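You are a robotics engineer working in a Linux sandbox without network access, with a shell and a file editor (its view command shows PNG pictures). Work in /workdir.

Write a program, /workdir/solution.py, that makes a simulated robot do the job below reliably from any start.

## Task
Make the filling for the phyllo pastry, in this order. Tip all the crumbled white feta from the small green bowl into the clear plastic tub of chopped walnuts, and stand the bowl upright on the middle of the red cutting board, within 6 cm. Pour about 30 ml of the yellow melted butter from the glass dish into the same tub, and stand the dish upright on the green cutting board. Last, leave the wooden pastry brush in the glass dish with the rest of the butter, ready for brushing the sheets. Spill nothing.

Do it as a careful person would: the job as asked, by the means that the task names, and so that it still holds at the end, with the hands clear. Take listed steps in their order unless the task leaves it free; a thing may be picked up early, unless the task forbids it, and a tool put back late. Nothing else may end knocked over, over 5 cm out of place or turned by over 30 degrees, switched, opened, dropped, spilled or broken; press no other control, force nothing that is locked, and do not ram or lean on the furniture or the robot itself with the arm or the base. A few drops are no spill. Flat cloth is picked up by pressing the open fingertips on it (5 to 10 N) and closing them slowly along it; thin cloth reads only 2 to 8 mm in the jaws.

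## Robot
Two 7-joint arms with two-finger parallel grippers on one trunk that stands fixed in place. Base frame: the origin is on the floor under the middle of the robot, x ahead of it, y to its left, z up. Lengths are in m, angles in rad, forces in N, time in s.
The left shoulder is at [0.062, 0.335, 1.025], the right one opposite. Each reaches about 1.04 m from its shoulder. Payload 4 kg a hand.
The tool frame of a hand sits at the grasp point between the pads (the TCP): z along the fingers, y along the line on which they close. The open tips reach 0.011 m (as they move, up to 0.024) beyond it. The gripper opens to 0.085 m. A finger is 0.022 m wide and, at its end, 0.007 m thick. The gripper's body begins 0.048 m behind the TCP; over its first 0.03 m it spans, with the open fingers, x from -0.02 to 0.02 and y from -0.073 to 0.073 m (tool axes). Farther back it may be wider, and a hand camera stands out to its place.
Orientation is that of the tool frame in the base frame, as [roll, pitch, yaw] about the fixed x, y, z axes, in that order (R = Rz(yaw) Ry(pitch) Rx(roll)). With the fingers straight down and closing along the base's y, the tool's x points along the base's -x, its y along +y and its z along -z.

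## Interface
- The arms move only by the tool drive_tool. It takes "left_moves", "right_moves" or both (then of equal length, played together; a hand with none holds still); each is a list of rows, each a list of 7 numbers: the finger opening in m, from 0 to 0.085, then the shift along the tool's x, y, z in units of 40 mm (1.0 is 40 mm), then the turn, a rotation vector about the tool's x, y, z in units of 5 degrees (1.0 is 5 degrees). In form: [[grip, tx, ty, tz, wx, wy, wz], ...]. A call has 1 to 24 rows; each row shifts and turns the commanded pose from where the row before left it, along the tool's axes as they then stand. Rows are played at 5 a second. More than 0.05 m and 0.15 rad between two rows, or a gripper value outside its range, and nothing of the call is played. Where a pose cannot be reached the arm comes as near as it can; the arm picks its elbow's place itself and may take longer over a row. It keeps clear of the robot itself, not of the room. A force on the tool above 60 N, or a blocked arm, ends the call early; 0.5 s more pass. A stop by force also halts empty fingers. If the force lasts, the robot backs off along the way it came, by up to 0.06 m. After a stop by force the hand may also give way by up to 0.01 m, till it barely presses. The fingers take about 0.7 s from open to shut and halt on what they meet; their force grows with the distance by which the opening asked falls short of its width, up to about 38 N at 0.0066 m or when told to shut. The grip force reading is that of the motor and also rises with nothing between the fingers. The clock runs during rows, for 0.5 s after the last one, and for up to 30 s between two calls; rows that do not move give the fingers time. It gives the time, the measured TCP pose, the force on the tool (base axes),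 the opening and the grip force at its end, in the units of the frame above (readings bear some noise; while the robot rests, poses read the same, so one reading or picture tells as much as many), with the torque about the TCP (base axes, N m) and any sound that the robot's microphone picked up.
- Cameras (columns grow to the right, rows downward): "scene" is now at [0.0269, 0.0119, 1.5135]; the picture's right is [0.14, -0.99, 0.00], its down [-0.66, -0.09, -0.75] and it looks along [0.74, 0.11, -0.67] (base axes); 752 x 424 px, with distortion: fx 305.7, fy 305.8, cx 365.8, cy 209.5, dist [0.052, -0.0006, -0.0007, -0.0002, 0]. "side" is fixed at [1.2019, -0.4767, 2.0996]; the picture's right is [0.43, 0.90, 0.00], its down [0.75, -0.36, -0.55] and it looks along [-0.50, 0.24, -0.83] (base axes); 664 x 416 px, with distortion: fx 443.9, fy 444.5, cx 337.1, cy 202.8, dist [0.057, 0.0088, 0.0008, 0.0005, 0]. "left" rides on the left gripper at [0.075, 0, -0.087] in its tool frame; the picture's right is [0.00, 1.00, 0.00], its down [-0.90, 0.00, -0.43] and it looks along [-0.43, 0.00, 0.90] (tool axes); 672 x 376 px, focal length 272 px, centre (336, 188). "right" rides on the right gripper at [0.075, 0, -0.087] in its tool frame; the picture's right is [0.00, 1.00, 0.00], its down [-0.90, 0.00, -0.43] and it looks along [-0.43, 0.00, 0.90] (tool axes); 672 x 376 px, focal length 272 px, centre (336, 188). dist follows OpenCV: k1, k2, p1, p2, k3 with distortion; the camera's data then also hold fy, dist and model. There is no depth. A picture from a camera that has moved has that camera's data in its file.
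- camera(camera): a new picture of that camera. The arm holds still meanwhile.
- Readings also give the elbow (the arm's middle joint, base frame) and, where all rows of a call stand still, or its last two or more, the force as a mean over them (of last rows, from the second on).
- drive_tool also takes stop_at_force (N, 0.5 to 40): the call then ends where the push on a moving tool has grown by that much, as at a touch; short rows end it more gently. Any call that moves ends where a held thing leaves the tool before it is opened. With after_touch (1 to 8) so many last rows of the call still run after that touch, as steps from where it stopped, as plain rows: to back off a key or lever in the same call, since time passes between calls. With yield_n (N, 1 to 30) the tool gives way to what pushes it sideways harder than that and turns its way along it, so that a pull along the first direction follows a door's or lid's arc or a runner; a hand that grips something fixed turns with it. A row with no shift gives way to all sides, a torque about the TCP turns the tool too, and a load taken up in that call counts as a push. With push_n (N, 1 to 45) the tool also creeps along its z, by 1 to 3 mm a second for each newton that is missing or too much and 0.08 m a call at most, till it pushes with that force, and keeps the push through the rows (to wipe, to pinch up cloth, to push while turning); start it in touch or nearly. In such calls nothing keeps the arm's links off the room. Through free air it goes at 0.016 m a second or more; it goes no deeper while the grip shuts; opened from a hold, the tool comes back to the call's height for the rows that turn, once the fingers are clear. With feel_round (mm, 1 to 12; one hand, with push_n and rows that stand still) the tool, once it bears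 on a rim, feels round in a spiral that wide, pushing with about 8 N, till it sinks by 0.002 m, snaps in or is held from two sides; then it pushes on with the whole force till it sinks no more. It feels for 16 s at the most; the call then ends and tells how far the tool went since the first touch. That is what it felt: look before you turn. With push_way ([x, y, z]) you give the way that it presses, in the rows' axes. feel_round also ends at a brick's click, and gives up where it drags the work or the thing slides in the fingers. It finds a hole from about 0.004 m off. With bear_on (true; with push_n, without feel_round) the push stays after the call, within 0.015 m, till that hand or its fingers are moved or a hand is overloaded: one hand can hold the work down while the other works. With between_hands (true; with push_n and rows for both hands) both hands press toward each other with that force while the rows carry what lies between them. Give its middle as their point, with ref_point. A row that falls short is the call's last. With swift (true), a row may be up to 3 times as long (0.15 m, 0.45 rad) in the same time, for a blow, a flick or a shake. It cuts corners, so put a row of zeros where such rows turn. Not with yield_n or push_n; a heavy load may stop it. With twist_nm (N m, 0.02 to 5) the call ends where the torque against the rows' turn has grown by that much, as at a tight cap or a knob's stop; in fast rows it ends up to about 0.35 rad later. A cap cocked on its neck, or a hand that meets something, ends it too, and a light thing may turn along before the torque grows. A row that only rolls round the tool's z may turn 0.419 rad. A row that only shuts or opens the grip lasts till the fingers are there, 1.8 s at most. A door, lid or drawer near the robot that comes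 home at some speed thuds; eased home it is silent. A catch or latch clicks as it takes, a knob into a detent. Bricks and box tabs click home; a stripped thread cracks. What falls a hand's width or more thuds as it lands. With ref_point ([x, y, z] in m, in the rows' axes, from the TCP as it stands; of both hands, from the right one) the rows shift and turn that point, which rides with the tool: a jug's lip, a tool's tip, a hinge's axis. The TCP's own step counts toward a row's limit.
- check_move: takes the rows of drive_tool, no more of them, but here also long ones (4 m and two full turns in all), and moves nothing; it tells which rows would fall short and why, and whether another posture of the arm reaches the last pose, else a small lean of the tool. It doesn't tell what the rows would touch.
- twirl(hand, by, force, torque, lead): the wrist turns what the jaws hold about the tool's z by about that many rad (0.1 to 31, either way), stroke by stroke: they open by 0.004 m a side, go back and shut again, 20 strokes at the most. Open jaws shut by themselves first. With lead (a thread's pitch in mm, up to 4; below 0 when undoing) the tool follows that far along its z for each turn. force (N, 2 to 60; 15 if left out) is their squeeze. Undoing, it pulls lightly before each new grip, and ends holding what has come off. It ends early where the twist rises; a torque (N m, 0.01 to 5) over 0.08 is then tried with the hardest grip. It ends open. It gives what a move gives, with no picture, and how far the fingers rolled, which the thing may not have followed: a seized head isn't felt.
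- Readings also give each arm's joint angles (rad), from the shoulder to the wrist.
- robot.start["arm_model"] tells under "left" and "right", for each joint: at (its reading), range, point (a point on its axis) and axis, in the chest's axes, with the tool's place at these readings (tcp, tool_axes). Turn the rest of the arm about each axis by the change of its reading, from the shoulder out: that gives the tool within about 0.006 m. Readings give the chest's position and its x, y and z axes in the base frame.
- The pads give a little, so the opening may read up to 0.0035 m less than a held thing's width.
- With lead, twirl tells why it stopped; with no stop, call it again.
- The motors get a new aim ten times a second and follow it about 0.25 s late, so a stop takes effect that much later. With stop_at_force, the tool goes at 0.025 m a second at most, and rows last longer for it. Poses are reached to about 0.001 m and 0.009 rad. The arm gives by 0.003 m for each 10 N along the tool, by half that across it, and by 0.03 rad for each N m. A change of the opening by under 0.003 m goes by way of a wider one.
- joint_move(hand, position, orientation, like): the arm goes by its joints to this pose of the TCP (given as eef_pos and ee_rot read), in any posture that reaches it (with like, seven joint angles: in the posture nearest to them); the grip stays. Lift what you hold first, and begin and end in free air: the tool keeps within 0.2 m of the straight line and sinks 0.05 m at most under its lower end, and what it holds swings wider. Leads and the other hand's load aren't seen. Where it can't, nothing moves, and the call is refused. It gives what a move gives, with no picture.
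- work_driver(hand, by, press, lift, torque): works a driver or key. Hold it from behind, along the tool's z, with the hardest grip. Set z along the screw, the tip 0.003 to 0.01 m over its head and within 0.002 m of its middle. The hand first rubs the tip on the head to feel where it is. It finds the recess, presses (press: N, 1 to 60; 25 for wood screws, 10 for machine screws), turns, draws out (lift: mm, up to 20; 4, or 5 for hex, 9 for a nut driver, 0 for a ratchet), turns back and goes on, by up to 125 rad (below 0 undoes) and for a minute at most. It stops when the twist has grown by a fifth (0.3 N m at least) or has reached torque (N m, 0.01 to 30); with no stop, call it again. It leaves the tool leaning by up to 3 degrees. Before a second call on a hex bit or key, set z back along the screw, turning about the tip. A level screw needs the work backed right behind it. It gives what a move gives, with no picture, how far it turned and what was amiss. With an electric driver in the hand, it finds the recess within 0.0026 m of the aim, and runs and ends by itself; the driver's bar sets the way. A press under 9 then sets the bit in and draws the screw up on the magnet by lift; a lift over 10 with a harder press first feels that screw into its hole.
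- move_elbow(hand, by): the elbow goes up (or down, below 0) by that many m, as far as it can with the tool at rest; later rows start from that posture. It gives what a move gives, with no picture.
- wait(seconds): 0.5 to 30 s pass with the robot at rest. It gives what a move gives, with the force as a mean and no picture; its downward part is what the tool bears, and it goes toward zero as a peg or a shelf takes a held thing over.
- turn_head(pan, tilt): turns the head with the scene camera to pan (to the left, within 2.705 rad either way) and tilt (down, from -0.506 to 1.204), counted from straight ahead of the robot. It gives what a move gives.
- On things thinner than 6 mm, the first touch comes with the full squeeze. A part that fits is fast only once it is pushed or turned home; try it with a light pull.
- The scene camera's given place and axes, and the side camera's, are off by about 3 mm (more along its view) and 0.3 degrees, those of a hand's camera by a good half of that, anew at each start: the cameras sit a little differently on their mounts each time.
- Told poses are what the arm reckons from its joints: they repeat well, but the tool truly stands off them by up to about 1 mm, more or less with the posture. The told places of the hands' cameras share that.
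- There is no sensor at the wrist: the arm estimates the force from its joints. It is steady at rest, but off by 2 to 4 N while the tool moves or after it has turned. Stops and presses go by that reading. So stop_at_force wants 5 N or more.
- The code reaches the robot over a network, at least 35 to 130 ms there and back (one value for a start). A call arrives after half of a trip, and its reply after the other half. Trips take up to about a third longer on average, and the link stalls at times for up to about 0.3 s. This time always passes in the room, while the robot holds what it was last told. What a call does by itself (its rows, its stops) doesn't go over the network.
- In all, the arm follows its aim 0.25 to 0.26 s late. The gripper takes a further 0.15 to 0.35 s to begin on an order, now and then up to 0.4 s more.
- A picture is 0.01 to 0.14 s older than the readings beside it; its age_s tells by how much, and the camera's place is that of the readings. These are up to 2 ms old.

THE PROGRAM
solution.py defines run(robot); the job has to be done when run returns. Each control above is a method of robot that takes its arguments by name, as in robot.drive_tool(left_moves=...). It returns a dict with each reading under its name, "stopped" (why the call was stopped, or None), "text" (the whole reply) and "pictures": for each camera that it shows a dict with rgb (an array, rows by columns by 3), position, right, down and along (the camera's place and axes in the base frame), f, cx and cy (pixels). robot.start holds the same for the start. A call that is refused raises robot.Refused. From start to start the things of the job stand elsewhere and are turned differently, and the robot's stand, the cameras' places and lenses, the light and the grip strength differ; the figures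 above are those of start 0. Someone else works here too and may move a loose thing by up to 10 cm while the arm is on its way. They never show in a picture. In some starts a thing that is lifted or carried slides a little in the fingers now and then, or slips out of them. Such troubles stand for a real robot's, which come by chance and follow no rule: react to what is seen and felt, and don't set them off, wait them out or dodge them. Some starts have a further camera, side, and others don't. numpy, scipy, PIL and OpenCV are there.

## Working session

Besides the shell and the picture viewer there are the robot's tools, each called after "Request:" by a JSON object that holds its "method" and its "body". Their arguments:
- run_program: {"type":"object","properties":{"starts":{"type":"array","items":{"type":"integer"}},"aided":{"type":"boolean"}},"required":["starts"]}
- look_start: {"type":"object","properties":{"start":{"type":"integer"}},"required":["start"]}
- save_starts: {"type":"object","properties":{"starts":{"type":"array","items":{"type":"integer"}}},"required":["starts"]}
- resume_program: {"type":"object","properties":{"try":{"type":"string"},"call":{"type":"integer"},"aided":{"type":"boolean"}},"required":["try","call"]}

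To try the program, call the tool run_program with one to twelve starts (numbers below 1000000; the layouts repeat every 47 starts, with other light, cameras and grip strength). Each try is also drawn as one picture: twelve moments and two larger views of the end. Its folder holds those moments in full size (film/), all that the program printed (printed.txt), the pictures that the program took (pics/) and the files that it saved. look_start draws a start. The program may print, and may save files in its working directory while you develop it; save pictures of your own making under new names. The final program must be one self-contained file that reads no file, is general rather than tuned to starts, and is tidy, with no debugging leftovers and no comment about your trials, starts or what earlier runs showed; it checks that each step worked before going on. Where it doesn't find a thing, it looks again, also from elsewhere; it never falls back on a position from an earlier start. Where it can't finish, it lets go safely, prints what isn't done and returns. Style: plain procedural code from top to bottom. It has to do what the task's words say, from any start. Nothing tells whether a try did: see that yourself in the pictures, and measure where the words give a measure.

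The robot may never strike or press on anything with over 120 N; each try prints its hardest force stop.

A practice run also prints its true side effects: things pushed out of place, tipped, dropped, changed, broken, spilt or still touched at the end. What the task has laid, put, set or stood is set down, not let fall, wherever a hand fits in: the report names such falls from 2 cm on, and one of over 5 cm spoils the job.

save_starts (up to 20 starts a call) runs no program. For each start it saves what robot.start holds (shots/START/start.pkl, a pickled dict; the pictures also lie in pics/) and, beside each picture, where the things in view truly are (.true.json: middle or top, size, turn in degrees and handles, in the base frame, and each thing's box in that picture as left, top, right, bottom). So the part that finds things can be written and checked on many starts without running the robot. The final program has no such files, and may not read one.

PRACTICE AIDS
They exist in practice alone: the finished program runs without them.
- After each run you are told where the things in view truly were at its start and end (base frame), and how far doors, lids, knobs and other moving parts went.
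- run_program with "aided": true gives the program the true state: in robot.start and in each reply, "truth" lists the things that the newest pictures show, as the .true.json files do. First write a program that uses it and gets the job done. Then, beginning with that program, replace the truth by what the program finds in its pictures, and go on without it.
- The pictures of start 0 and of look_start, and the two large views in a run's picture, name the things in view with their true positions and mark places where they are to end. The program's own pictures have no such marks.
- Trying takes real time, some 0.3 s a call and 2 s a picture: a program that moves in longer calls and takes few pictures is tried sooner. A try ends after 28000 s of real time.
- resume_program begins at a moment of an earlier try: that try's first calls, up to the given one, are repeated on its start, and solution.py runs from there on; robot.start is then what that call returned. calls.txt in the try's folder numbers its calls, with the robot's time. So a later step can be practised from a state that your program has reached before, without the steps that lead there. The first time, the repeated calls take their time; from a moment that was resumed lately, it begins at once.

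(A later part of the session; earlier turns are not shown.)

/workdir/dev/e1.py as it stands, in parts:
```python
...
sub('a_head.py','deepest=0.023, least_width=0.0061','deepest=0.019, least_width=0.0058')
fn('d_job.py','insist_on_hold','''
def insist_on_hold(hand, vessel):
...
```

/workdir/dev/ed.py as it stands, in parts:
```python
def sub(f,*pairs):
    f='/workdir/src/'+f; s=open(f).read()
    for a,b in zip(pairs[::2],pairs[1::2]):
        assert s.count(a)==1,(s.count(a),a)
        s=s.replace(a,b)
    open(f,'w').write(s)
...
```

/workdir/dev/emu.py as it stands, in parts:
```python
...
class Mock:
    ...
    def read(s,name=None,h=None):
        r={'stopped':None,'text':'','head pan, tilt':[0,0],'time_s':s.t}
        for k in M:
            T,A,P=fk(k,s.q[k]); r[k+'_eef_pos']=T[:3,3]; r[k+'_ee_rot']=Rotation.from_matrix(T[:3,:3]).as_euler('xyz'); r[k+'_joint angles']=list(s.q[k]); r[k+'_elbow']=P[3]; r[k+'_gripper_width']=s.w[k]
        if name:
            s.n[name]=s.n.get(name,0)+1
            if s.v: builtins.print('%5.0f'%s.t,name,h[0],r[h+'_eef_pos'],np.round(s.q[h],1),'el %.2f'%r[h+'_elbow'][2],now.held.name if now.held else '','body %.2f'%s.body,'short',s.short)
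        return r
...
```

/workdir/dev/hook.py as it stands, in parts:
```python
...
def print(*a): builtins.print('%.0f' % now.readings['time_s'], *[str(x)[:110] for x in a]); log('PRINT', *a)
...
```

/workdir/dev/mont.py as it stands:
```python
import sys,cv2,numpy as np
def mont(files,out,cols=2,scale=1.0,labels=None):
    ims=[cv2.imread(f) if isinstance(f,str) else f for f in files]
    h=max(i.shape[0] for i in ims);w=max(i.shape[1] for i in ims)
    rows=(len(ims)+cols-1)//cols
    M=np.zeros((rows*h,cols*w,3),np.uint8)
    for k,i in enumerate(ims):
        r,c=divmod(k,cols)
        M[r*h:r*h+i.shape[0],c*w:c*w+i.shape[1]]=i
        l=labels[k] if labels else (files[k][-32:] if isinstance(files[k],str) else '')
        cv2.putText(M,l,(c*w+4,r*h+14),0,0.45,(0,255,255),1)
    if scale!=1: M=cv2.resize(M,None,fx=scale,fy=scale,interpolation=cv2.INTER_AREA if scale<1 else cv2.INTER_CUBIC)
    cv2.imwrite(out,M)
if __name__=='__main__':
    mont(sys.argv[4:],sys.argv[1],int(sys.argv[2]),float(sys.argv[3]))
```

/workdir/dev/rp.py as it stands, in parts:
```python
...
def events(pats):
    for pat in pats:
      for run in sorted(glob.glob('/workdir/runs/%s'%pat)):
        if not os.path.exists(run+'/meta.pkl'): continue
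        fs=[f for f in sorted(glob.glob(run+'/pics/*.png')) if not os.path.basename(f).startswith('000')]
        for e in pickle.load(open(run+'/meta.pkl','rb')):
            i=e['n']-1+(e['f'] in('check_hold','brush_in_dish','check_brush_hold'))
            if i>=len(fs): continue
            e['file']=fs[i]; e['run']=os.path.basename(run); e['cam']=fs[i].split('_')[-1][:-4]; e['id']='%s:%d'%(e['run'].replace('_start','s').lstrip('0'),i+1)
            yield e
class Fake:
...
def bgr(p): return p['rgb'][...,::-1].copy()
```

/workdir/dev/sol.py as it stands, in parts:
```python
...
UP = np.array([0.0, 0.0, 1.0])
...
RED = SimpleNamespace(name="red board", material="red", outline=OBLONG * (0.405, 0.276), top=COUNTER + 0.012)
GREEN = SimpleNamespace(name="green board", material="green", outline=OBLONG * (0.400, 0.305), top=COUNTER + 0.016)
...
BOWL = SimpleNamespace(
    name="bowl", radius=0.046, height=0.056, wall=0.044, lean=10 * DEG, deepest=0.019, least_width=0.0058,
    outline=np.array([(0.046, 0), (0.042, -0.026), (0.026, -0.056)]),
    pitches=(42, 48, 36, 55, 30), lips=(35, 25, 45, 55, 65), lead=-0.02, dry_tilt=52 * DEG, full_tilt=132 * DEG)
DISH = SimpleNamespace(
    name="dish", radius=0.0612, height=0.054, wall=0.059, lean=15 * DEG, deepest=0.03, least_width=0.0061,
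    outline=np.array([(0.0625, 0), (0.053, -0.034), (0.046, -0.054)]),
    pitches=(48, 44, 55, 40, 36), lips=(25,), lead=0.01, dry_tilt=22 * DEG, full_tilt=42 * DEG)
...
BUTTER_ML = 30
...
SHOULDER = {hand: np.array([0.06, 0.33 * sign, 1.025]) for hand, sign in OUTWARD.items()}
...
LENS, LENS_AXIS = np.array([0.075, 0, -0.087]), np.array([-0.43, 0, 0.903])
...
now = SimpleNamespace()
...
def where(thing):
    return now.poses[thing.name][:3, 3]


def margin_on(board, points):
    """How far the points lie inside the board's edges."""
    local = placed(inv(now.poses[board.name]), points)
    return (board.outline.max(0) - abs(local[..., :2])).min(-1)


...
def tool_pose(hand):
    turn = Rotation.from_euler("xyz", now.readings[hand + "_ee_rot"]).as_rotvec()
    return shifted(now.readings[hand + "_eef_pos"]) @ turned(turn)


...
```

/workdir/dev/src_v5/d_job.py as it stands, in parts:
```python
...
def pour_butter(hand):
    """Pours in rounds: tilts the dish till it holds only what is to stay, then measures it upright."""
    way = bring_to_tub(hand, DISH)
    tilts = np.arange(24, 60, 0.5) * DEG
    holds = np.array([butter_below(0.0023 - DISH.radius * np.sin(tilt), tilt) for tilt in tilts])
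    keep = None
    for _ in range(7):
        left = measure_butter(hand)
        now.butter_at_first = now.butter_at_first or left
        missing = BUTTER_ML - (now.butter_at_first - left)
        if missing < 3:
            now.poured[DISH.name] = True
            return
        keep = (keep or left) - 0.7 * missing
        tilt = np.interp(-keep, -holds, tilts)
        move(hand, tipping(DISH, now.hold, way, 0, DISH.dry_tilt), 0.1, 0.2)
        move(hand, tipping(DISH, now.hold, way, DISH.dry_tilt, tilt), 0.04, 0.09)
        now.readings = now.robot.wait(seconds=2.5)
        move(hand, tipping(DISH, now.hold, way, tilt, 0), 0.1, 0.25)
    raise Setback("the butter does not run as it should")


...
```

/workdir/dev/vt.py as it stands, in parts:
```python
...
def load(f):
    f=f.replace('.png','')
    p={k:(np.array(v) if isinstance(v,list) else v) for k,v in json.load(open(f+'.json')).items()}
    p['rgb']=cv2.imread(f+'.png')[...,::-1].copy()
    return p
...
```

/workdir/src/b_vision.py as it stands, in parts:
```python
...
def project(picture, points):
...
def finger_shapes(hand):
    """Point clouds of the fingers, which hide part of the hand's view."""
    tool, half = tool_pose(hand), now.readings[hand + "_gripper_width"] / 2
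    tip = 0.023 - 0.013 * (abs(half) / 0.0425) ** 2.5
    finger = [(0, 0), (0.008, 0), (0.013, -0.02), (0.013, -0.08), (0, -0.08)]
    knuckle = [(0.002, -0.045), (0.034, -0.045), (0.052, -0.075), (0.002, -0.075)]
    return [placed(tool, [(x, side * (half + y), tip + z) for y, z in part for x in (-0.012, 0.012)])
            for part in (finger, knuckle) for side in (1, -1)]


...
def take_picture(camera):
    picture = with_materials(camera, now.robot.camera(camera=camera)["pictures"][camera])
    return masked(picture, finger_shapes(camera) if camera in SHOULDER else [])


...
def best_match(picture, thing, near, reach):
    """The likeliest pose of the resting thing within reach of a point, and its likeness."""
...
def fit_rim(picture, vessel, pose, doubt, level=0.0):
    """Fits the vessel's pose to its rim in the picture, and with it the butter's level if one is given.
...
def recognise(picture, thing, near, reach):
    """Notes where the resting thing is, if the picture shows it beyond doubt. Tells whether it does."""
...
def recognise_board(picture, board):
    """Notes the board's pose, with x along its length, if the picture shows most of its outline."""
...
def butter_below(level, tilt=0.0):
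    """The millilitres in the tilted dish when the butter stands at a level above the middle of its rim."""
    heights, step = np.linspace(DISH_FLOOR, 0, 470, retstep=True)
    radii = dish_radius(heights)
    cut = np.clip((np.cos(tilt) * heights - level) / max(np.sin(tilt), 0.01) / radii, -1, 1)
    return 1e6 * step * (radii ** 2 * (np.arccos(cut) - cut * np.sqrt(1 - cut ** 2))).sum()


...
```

Request:
{"method": "run_program", "body": {"starts": [191,196,207]}}

```text
start 191: the program ran to its end; ended at 296 s after 172 calls; force stops 0; side effects: none; picture: runs/030_start191/film.png
truly, at the start (base frame, m): pinch bowl middle [0.822, -0.243, 0.968], turned -1.0 degrees; deli tub middle [0.452, 0.204, 0.982], turned 90.0 degrees; red cutting board top [0.474, -0.089, 0.952], turned 82.0 degrees; butter dish middle [0.8, 0.027, 0.968], turned -180.0 degrees; green cutting board top [0.603, 0.565, 0.956], turned 90.0 degrees; pastry brush middle [0.445, -0.053, 0.957], turned -153.0 degrees; serving spoon middle [0.588, -0.384, 0.95], turned -17.0 degrees; cutting board middle [0.474, -0.069, 0.946], turned 82.0 degrees; cutlery drawer middle [0.464, -0.47, 0.783], slid to 0.0 (shut 0.0, open 0.32); rear right hob knob middle [0.529, 0.333, 0.956], turned to 0.0 degrees (shut 0.0, open 240.0)
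truly, at the end (base frame, m): pinch bowl middle [0.466, -0.064, 0.98], turned -52.0 degrees; deli tub middle [0.452, 0.204, 0.982], turned 90.0 degrees; red cutting board top [0.474, -0.089, 0.952], turned 82.0 degrees; butter dish middle [0.594, 0.577, 0.984], turned -148.0 degrees; green cutting board top [0.603, 0.565, 0.956], turned 90.0 degrees; pastry brush middle [0.625, 0.632, 1.021], turned -119.0 degrees; cutting board middle [0.603, 0.577, 0.95], turned 91.0 degrees; plastic wrapper middle [0.512, 0.945, 0.951], its own corners [[0.618, 0.891, 0.945], [0.643, 1.001, 0.944], [0.402, 1.011, 0.94], [0.39, 0.876, 0.94]], 70% lying open
truly, parts that move: cutlery drawer slides from 0 (shut) to 320 (open) mm: 0 at the start, 0 to 0 on the way, 0 at the end; rear right hob knob turns from 0 (shut) to 240 (open) degrees: 0 at the start, 0 to 0 on the way, 0 at the end; rear left hob knob turns from 0 (shut) to 240 (open) degrees: 0 at the start, 0 to 0 on the way, 0 at the end; front left hob knob turns from 0 (shut) to 240 (open) degrees: 0 at the start, 0 to 0 on the way, 0 at the end; front right hob knob turns from 0 (shut) to 240 (open) degrees: 0 at the start, 0 to 0 on the way, 0 at the end; kitchen scale tare button slides from 0 (shut) to 2 (open) mm: -0 at the start, -0 to -0 on the way, -0 at the end

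start 196: the program ran to its end; ended at 312 s after 180 calls; force stops 0; side effects: none; picture: runs/030_start196/film.png
truly, at the start (base frame, m): pinch bowl middle [0.931, -0.372, 0.968], turned 62.0 degrees; deli tub middle [0.543, 0.114, 0.982], turned -116.0 degrees; red cutting board top [0.674, -0.239, 0.952], turned 82.0 degrees; butter dish middle [0.972, 0.019, 0.968], turned -126.0 degrees; green cutting board top [0.803, 0.415, 0.956], turned 90.0 degrees; pastry brush middle [0.74, -0.246, 0.957], turned -100.0 degrees
truly, at the end (base frame, m): pinch bowl middle [0.673, -0.225, 0.98], turned 169.0 degrees; deli tub middle [0.543, 0.114, 0.982], turned -116.0 degrees; red cutting board top [0.674, -0.239, 0.952], turned 82.0 degrees; butter dish middle [0.805, 0.417, 0.984], turned -65.0 degrees; green cutting board top [0.803, 0.415, 0.956], turned 90.0 degrees; pastry brush middle [0.859, 0.386, 1.021], turned 150.0 degrees
truly, parts that move: cutlery drawer slides from 0 (shut) to 320 (open) mm: 0 at the start, 0 to 0 on the way, 0 at the end; rear right hob knob turns from 0 (shut) to 240 (open) degrees: 0 at the start, 0 to 0 on the way, 0 at the end; rear left hob knob turns from 0 (shut) to 240 (open) degrees: 0 at the start, 0 to 0 on the way, 0 at the end; front left hob knob turns from 0 (shut) to 240 (open) degrees: 0 at the start, 0 to 0 on the way, 0 at the end; front right hob knob turns from 0 (shut) to 240 (open) degrees: 0 at the start, 0 to 0 on the way, 0 at the end; kitchen scale tare button slides from 0 (shut) to 2 (open) mm: -0 at the start, -0 to -0 on the way, -0 at the end

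start 207: the program ran to its end; ended at 316 s after 183 calls; force stops 0; side effects: none; picture: runs/030_start207/film.png
truly, at the start (base frame, m): pinch bowl middle [0.824, -0.186, 0.968], turned -99.0 degrees; deli tub middle [0.552, 0.054, 0.982], turned 90.0 degrees; red cutting board top [0.574, -0.239, 0.952], turned 82.0 degrees; butter dish middle [0.974, -0.023, 0.968], turned -164.0 degrees; green cutting board top [0.703, 0.415, 0.956], turned 90.0 degrees; pastry brush middle [0.561, -0.173, 0.957], turned -54.0 degrees; cutting board middle [0.574, -0.219, 0.946], turned 82.0 degrees; rear right hob knob middle [0.629, 0.183, 0.956], turned to 0.0 degrees (shut 0.0, open 240.0)
truly, at the end (base frame, m): pinch bowl middle [0.574, -0.219, 0.98], turned -9.0 degrees; deli tub middle [0.552, 0.054, 0.982], turned 90.0 degrees; red cutting board top [0.574, -0.239, 0.952], turned 82.0 degrees; butter dish middle [0.698, 0.427, 0.984], turned 170.0 degrees; green cutting board top [0.703, 0.415, 0.956], turned 90.0 degrees; pastry brush middle [0.742, 0.471, 1.021], turned -135.0 degrees; plastic wrapper middle [0.612, 0.796, 0.951], its own corners [[0.718, 0.741, 0.945], [0.742, 0.851, 0.944], [0.502, 0.861, 0.94], [0.489, 0.726, 0.94]], 70% lying open; serving spoon middle [0.688, -0.534, 0.95], turned -17.0 degrees
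truly, parts that move: rear right hob knob turns from 0 (shut) to 240 (open) degrees: 0 at the start, 0 to 0 on the way, 0 at the end; cutlery drawer slides from 0 (shut) to 320 (open) mm: 0 at the start, 0 to 0 on the way, 0 at the end; rear left hob knob turns from 0 (shut) to 240 (open) degrees: 0 at the start, 0 to 0 on the way, 0 at the end; front left hob knob turns from 0 (shut) to 240 (open) degrees: 0 at the start, 0 to 0 on the way, 0 at the end; front right hob knob turns from 0 (shut) to 240 (open) degrees: 0 at the start, 0 to 0 on the way, 0 at the end
```

```bash
cd /workdir/dev; head -30 ../runs/030_start191/calls.txt | cut -c1-250; cat ../runs/030_start191/printed.txt; ls ../runs/030_start191/pics | tr '\n' ' '; cat ../runs/030_start191/pics/012_right.json; sed -n 1,40p vt.py
```

```text
1 8.4 s joint_move
2 10.1 s drive_tool
3 18.6 s joint_move
4 19.9 s turn_head
5 20.0 s camera
6 22.1 s check_move
7 24.3 s drive_tool
8 26.6 s drive_tool
9 28.8 s drive_tool
10 28.9 s camera
11 30.3 s check_move
12 32.6 s drive_tool
13 32.8 s camera
14 35.6 s drive_tool
15 37.2 s drive_tool
16 39.2 s drive_tool
17 39.4 s check_move
18 42.0 s drive_tool
19 43.2 s move_elbow
20 45.0 s drive_tool
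21 46.7 s drive_tool
22 47.9 s drive_tool
23 50.1 s drive_tool
24 50.3 s check_move
25 52.5 s drive_tool
26 52.6 s camera
27 53.9 s check_move
28 55.9 s drive_tool
29 56.0 s camera
30 56.5 s check_move
000_left.json 000_left.png 000_right.json 000_right.png 000_scene.json 000_scene.png 000_side.json 000_side.png 007_scene.json 007_scene.png 013_right.json 013_right.png 017_right.json 017_right.png 033_right.json 033_right.png 037_right.json 037_right.png 041_right.json 041_right.png 046_right.json 046_right.png 051_right.json 051_right.png 056_right.json 056_right.png 063_right.json 063_right.png 068_right.json 068_right.png 087_right.json 087_right.png 093_right.json 093_right.png 098_right.json 098_right.png 101_right.json 101_right.png 112_left.json 112_left.png 115_left.json 115_left.png 118_left.json 118_left.png 124_left.json 124_left.png 129_left.json 129_left.png 135_left.json 135_left.png 139_left.json 139_left.png 141_left.json 141_left.png 149_left.json 149_left.png 151_left.json 151_left.png 158_left.json 158_left.png 160_left.json 160_left.png 165_left.json 165_left.png 170_left.json 170_left.png 176_left.json 176_left.png 179_left.json 179_left.png 188_left.json 188_left.png 199_left.json 199_left.png 204_scene.json 204_scene.png import json,cv2,numpy as np,sys
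sys.path.insert(0,'/workdir/dev')
from mont import mont
np.set_printoptions(precision=4, suppress=True, linewidth=160)
def load(f):
    f=f.replace('.png','')
    p={k:(np.array(v) if isinstance(v,list) else v) for k,v in json.load(open(f+'.json')).items()}
    p['rgb']=cv2.imread(f+'.png')[...,::-1].copy()
    return p
def project(p,X):
    d=np.asarray(X,float)-p['position']
    z=d@p['along']; x=d@p['right']/z; y=d@p['down']/z
    if 'dist' in p:
        k1,k2,p1,p2,k3=p['dist']; r2=x*x+y*y; g=1+r2*(k1+r2*(k2+r2*k3))
        x,y=x*g+2*p1*x*y+p2*(r2+2*x*x),y*g+p1*(r2+2*y*y)+2*p2*x*y
    return np.stack([p['cx']+p['f']*x,p['cy']+p.get('fy',p['f'])*y],-1)
def sample(p,X,off=0.5):
    uv=(project(p,X)-off).astype(np.float32)
    return cv2.remap(p['rgb'],uv[...,0],uv[...,1],cv2.INTER_CUBIC)cat: ../runs/030_start191/pics/012_right.json: No such file or directory
```

View /workdir/runs/030_start191/film.png

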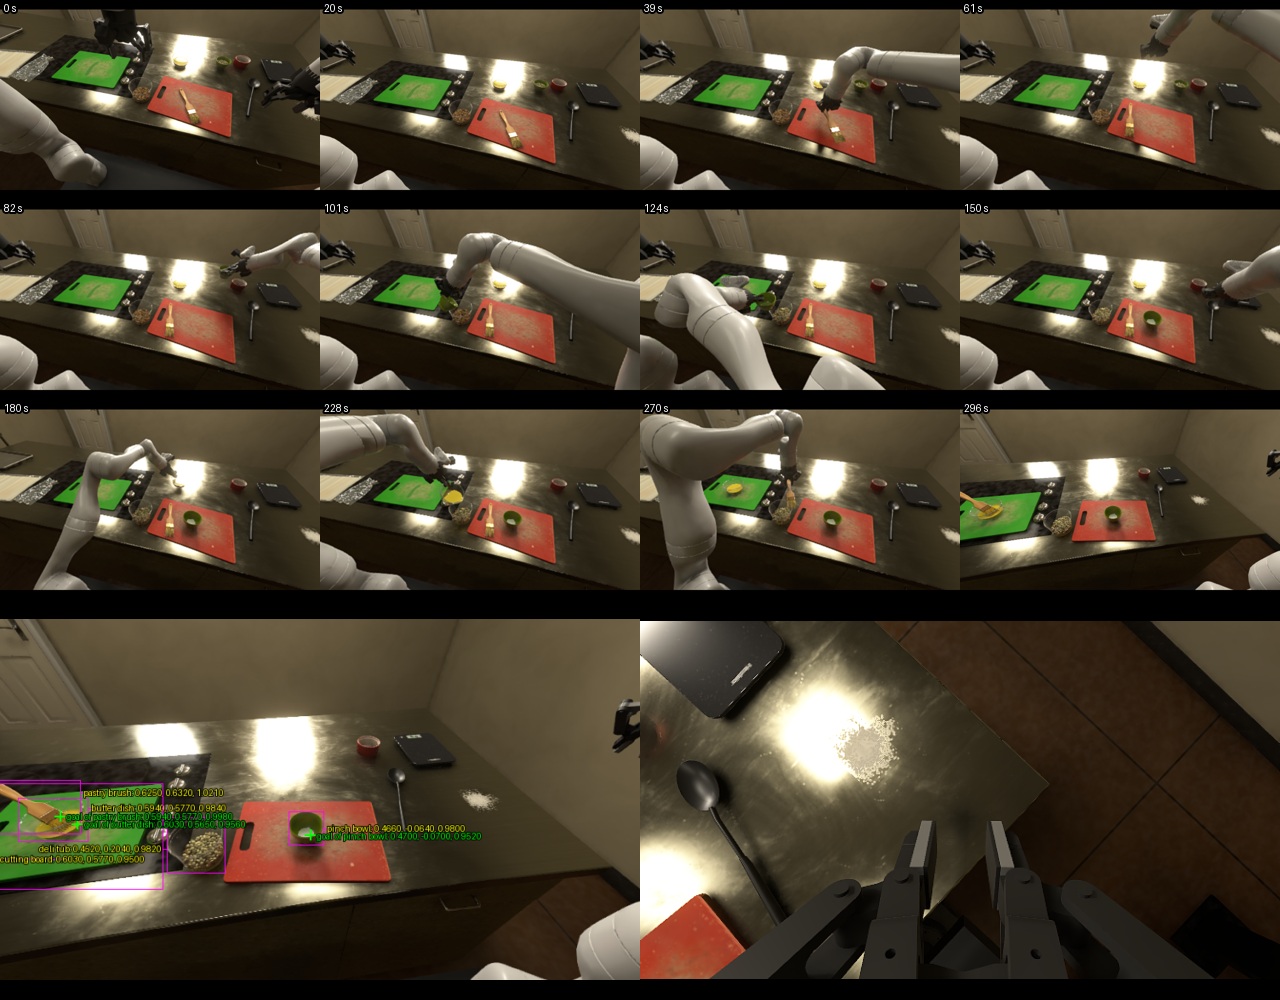

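```bash
cd /workdir/dev; export OMP_NUM_THREADS=1; python3 - <<'E'
from ed import *
sub('d_job.py','''            now.poured[DISH.name] = True
            return
''','''            now.poured[DISH.name] = True
            print(f"Poured {BUTTER_ML - missing:.0f} ml of butter.")
            return
''')
E
./build.sh; cat > ver.py <<'E'
"""offline check of unaided runs: butter in the standing dish before/after; montage of bowl and brush"""
from rp import *
CAM=np.eye(4); CAM[:3,:3]=np.array([[0,1,0],[-0.903,0,-0.43],[-0.43,0,0.903]]).T; CAM[:3,3]=LENS
def pic(f):
    cam=f.split('_')[-1][:-4]; p=load(f); now.robot=Fake(f)
    if cam in SHOULDER:
        C=np.eye(4); C[:3,:3]=np.array([p['right'],p['down'],p['along']]).T; C[:3,3]=p['position']; T=C@inv(CAM)
        now.readings={cam+'_eef_pos':T[:3,3],cam+'_ee_rot':Rotation.from_matrix(T[:3,:3]).as_euler('xyz'),cam+'_gripper_width':0.026}
    return cam,take_picture(cam)
def crop(p,at,r,size=220):
    u=project(p,at); h=int(p['f']*r/((at-p['position'])@p['along']))
    return cv2.resize(cv2.getRectSubPix(bgr(p),(2*h,2*h),(float(u[0]),float(u[1]))),(size,size),interpolation=cv2.INTER_CUBIC)
ims=[];lab=[]
for run in sorted(sum([glob.glob('/workdir/runs/%s'%a) for a in sys.argv[1:]],[])):
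    fs=[f for f in sorted(glob.glob(run+'/pics/*.png')) if not os.path.basename(f).startswith('000')]
    vars(now).update(poses={},tints={})
    for f in fs:
        if 'scene' in f:
            p=pic(f)[1]
            for b in (RED,GREEN):
                if b.name not in now.poses: recognise_board(p,b)
    before=[];after=[];bowl=None;last=None;tub=None
    for f in fs:
        if 'scene' in f: continue
        cam,p=pic(f); aim=p['position']+p['along']*(0.99-p['position'][2])/p['along'][2]; last=p
        pose,s=best_match(p,DISH,aim,0.09)
        if s>0.55:
            fit=fit_rim(p,DISH,pose,(0.005,0.005,0.003,0,0)); fit=fit_rim(p,DISH,fit.pose,(0.002,0.002,0.002,0,0),-0.035)
            if fit.level and fit.strength>0.3 and abs(fit.pose[2,3]-pose[2,3])<0.004 and 0.075<norm(tool_pose(cam)[:3,3]-fit.pose[:3,3]):
                (after if margin_on(GREEN,pose[:3,3])>0 else before).append(round(butter_below(fit.level))); dish=fit.pose[:3,3]
        if norm((aim-where(RED))[:2])<0.07 and recognise(p,BOWL,where(RED),0.04) and norm(where(BOWL)-aim)<0.04 and norm(tool_pose(cam)[:3,3]-where(BOWL))>0.1: bowl=crop(p,where(BOWL)-0.015*UP,0.06)
    print(os.path.basename(run),'standing dish ml before',before,'after',after,'|',open(run+'/printed.txt').read().replace('\n',' / '))
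    ims+=[bowl if bowl is not None else np.zeros((220,220,3),np.uint8),crop(last,dish,0.15)]; lab+=[run.split('start')[-1]]*2
mont(ims,'m1.png',6,1,lab)
E
python3 ver.py '030*'
```

```text
030_start191 standing dish ml before [113, 112, 121] after [87, 110] | 
030_start196 standing dish ml before [105, 119] after [85, 81, 110] | 
030_start207 standing dish ml before [108, 120] after [89, 84, 113] | 
```

View /workdir/dev/m1.png

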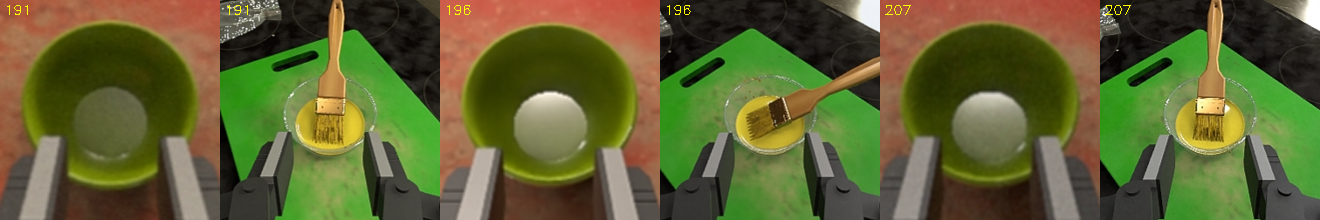

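```bash
cd /workdir/dev; export OMP_NUM_THREADS=1; timeout 560 python3 ver.py '029*' | cut -c1-110
```

```text
029_start144 standing dish ml before [114, 113, 121] after [84, 108] | 
029_start145 standing dish ml before [103, 118] after [84, 83, 109] | 
029_start152 standing dish ml before [104, 110] after [85] | 
029_start153 standing dish ml before [111, 125, 119, 207, 208] after [87, 87, 110] | 
029_start155 standing dish ml before [116, 119] after [89, 114, 124] | 
029_start158 standing dish ml before [114, 110] after [] | 
029_start160 standing dish ml before [107, 117] after [91, 84, 113] | 
029_start166 standing dish ml before [112, 83] after [85, 81] | 
029_start169 standing dish ml before [109, 91] after [87, 84, 107] | 
029_start49 standing dish ml before [116, 115, 110, 103, 119] after [86] | 32 Setback: the fingers missed the 
029_start70 standing dish ml before [101] after [82, 89] | 26 Setback: the brush is not where it was / 
029_start81 standing dish ml before [110, 116, 100, 117] after [83, 83, 109] | 
```

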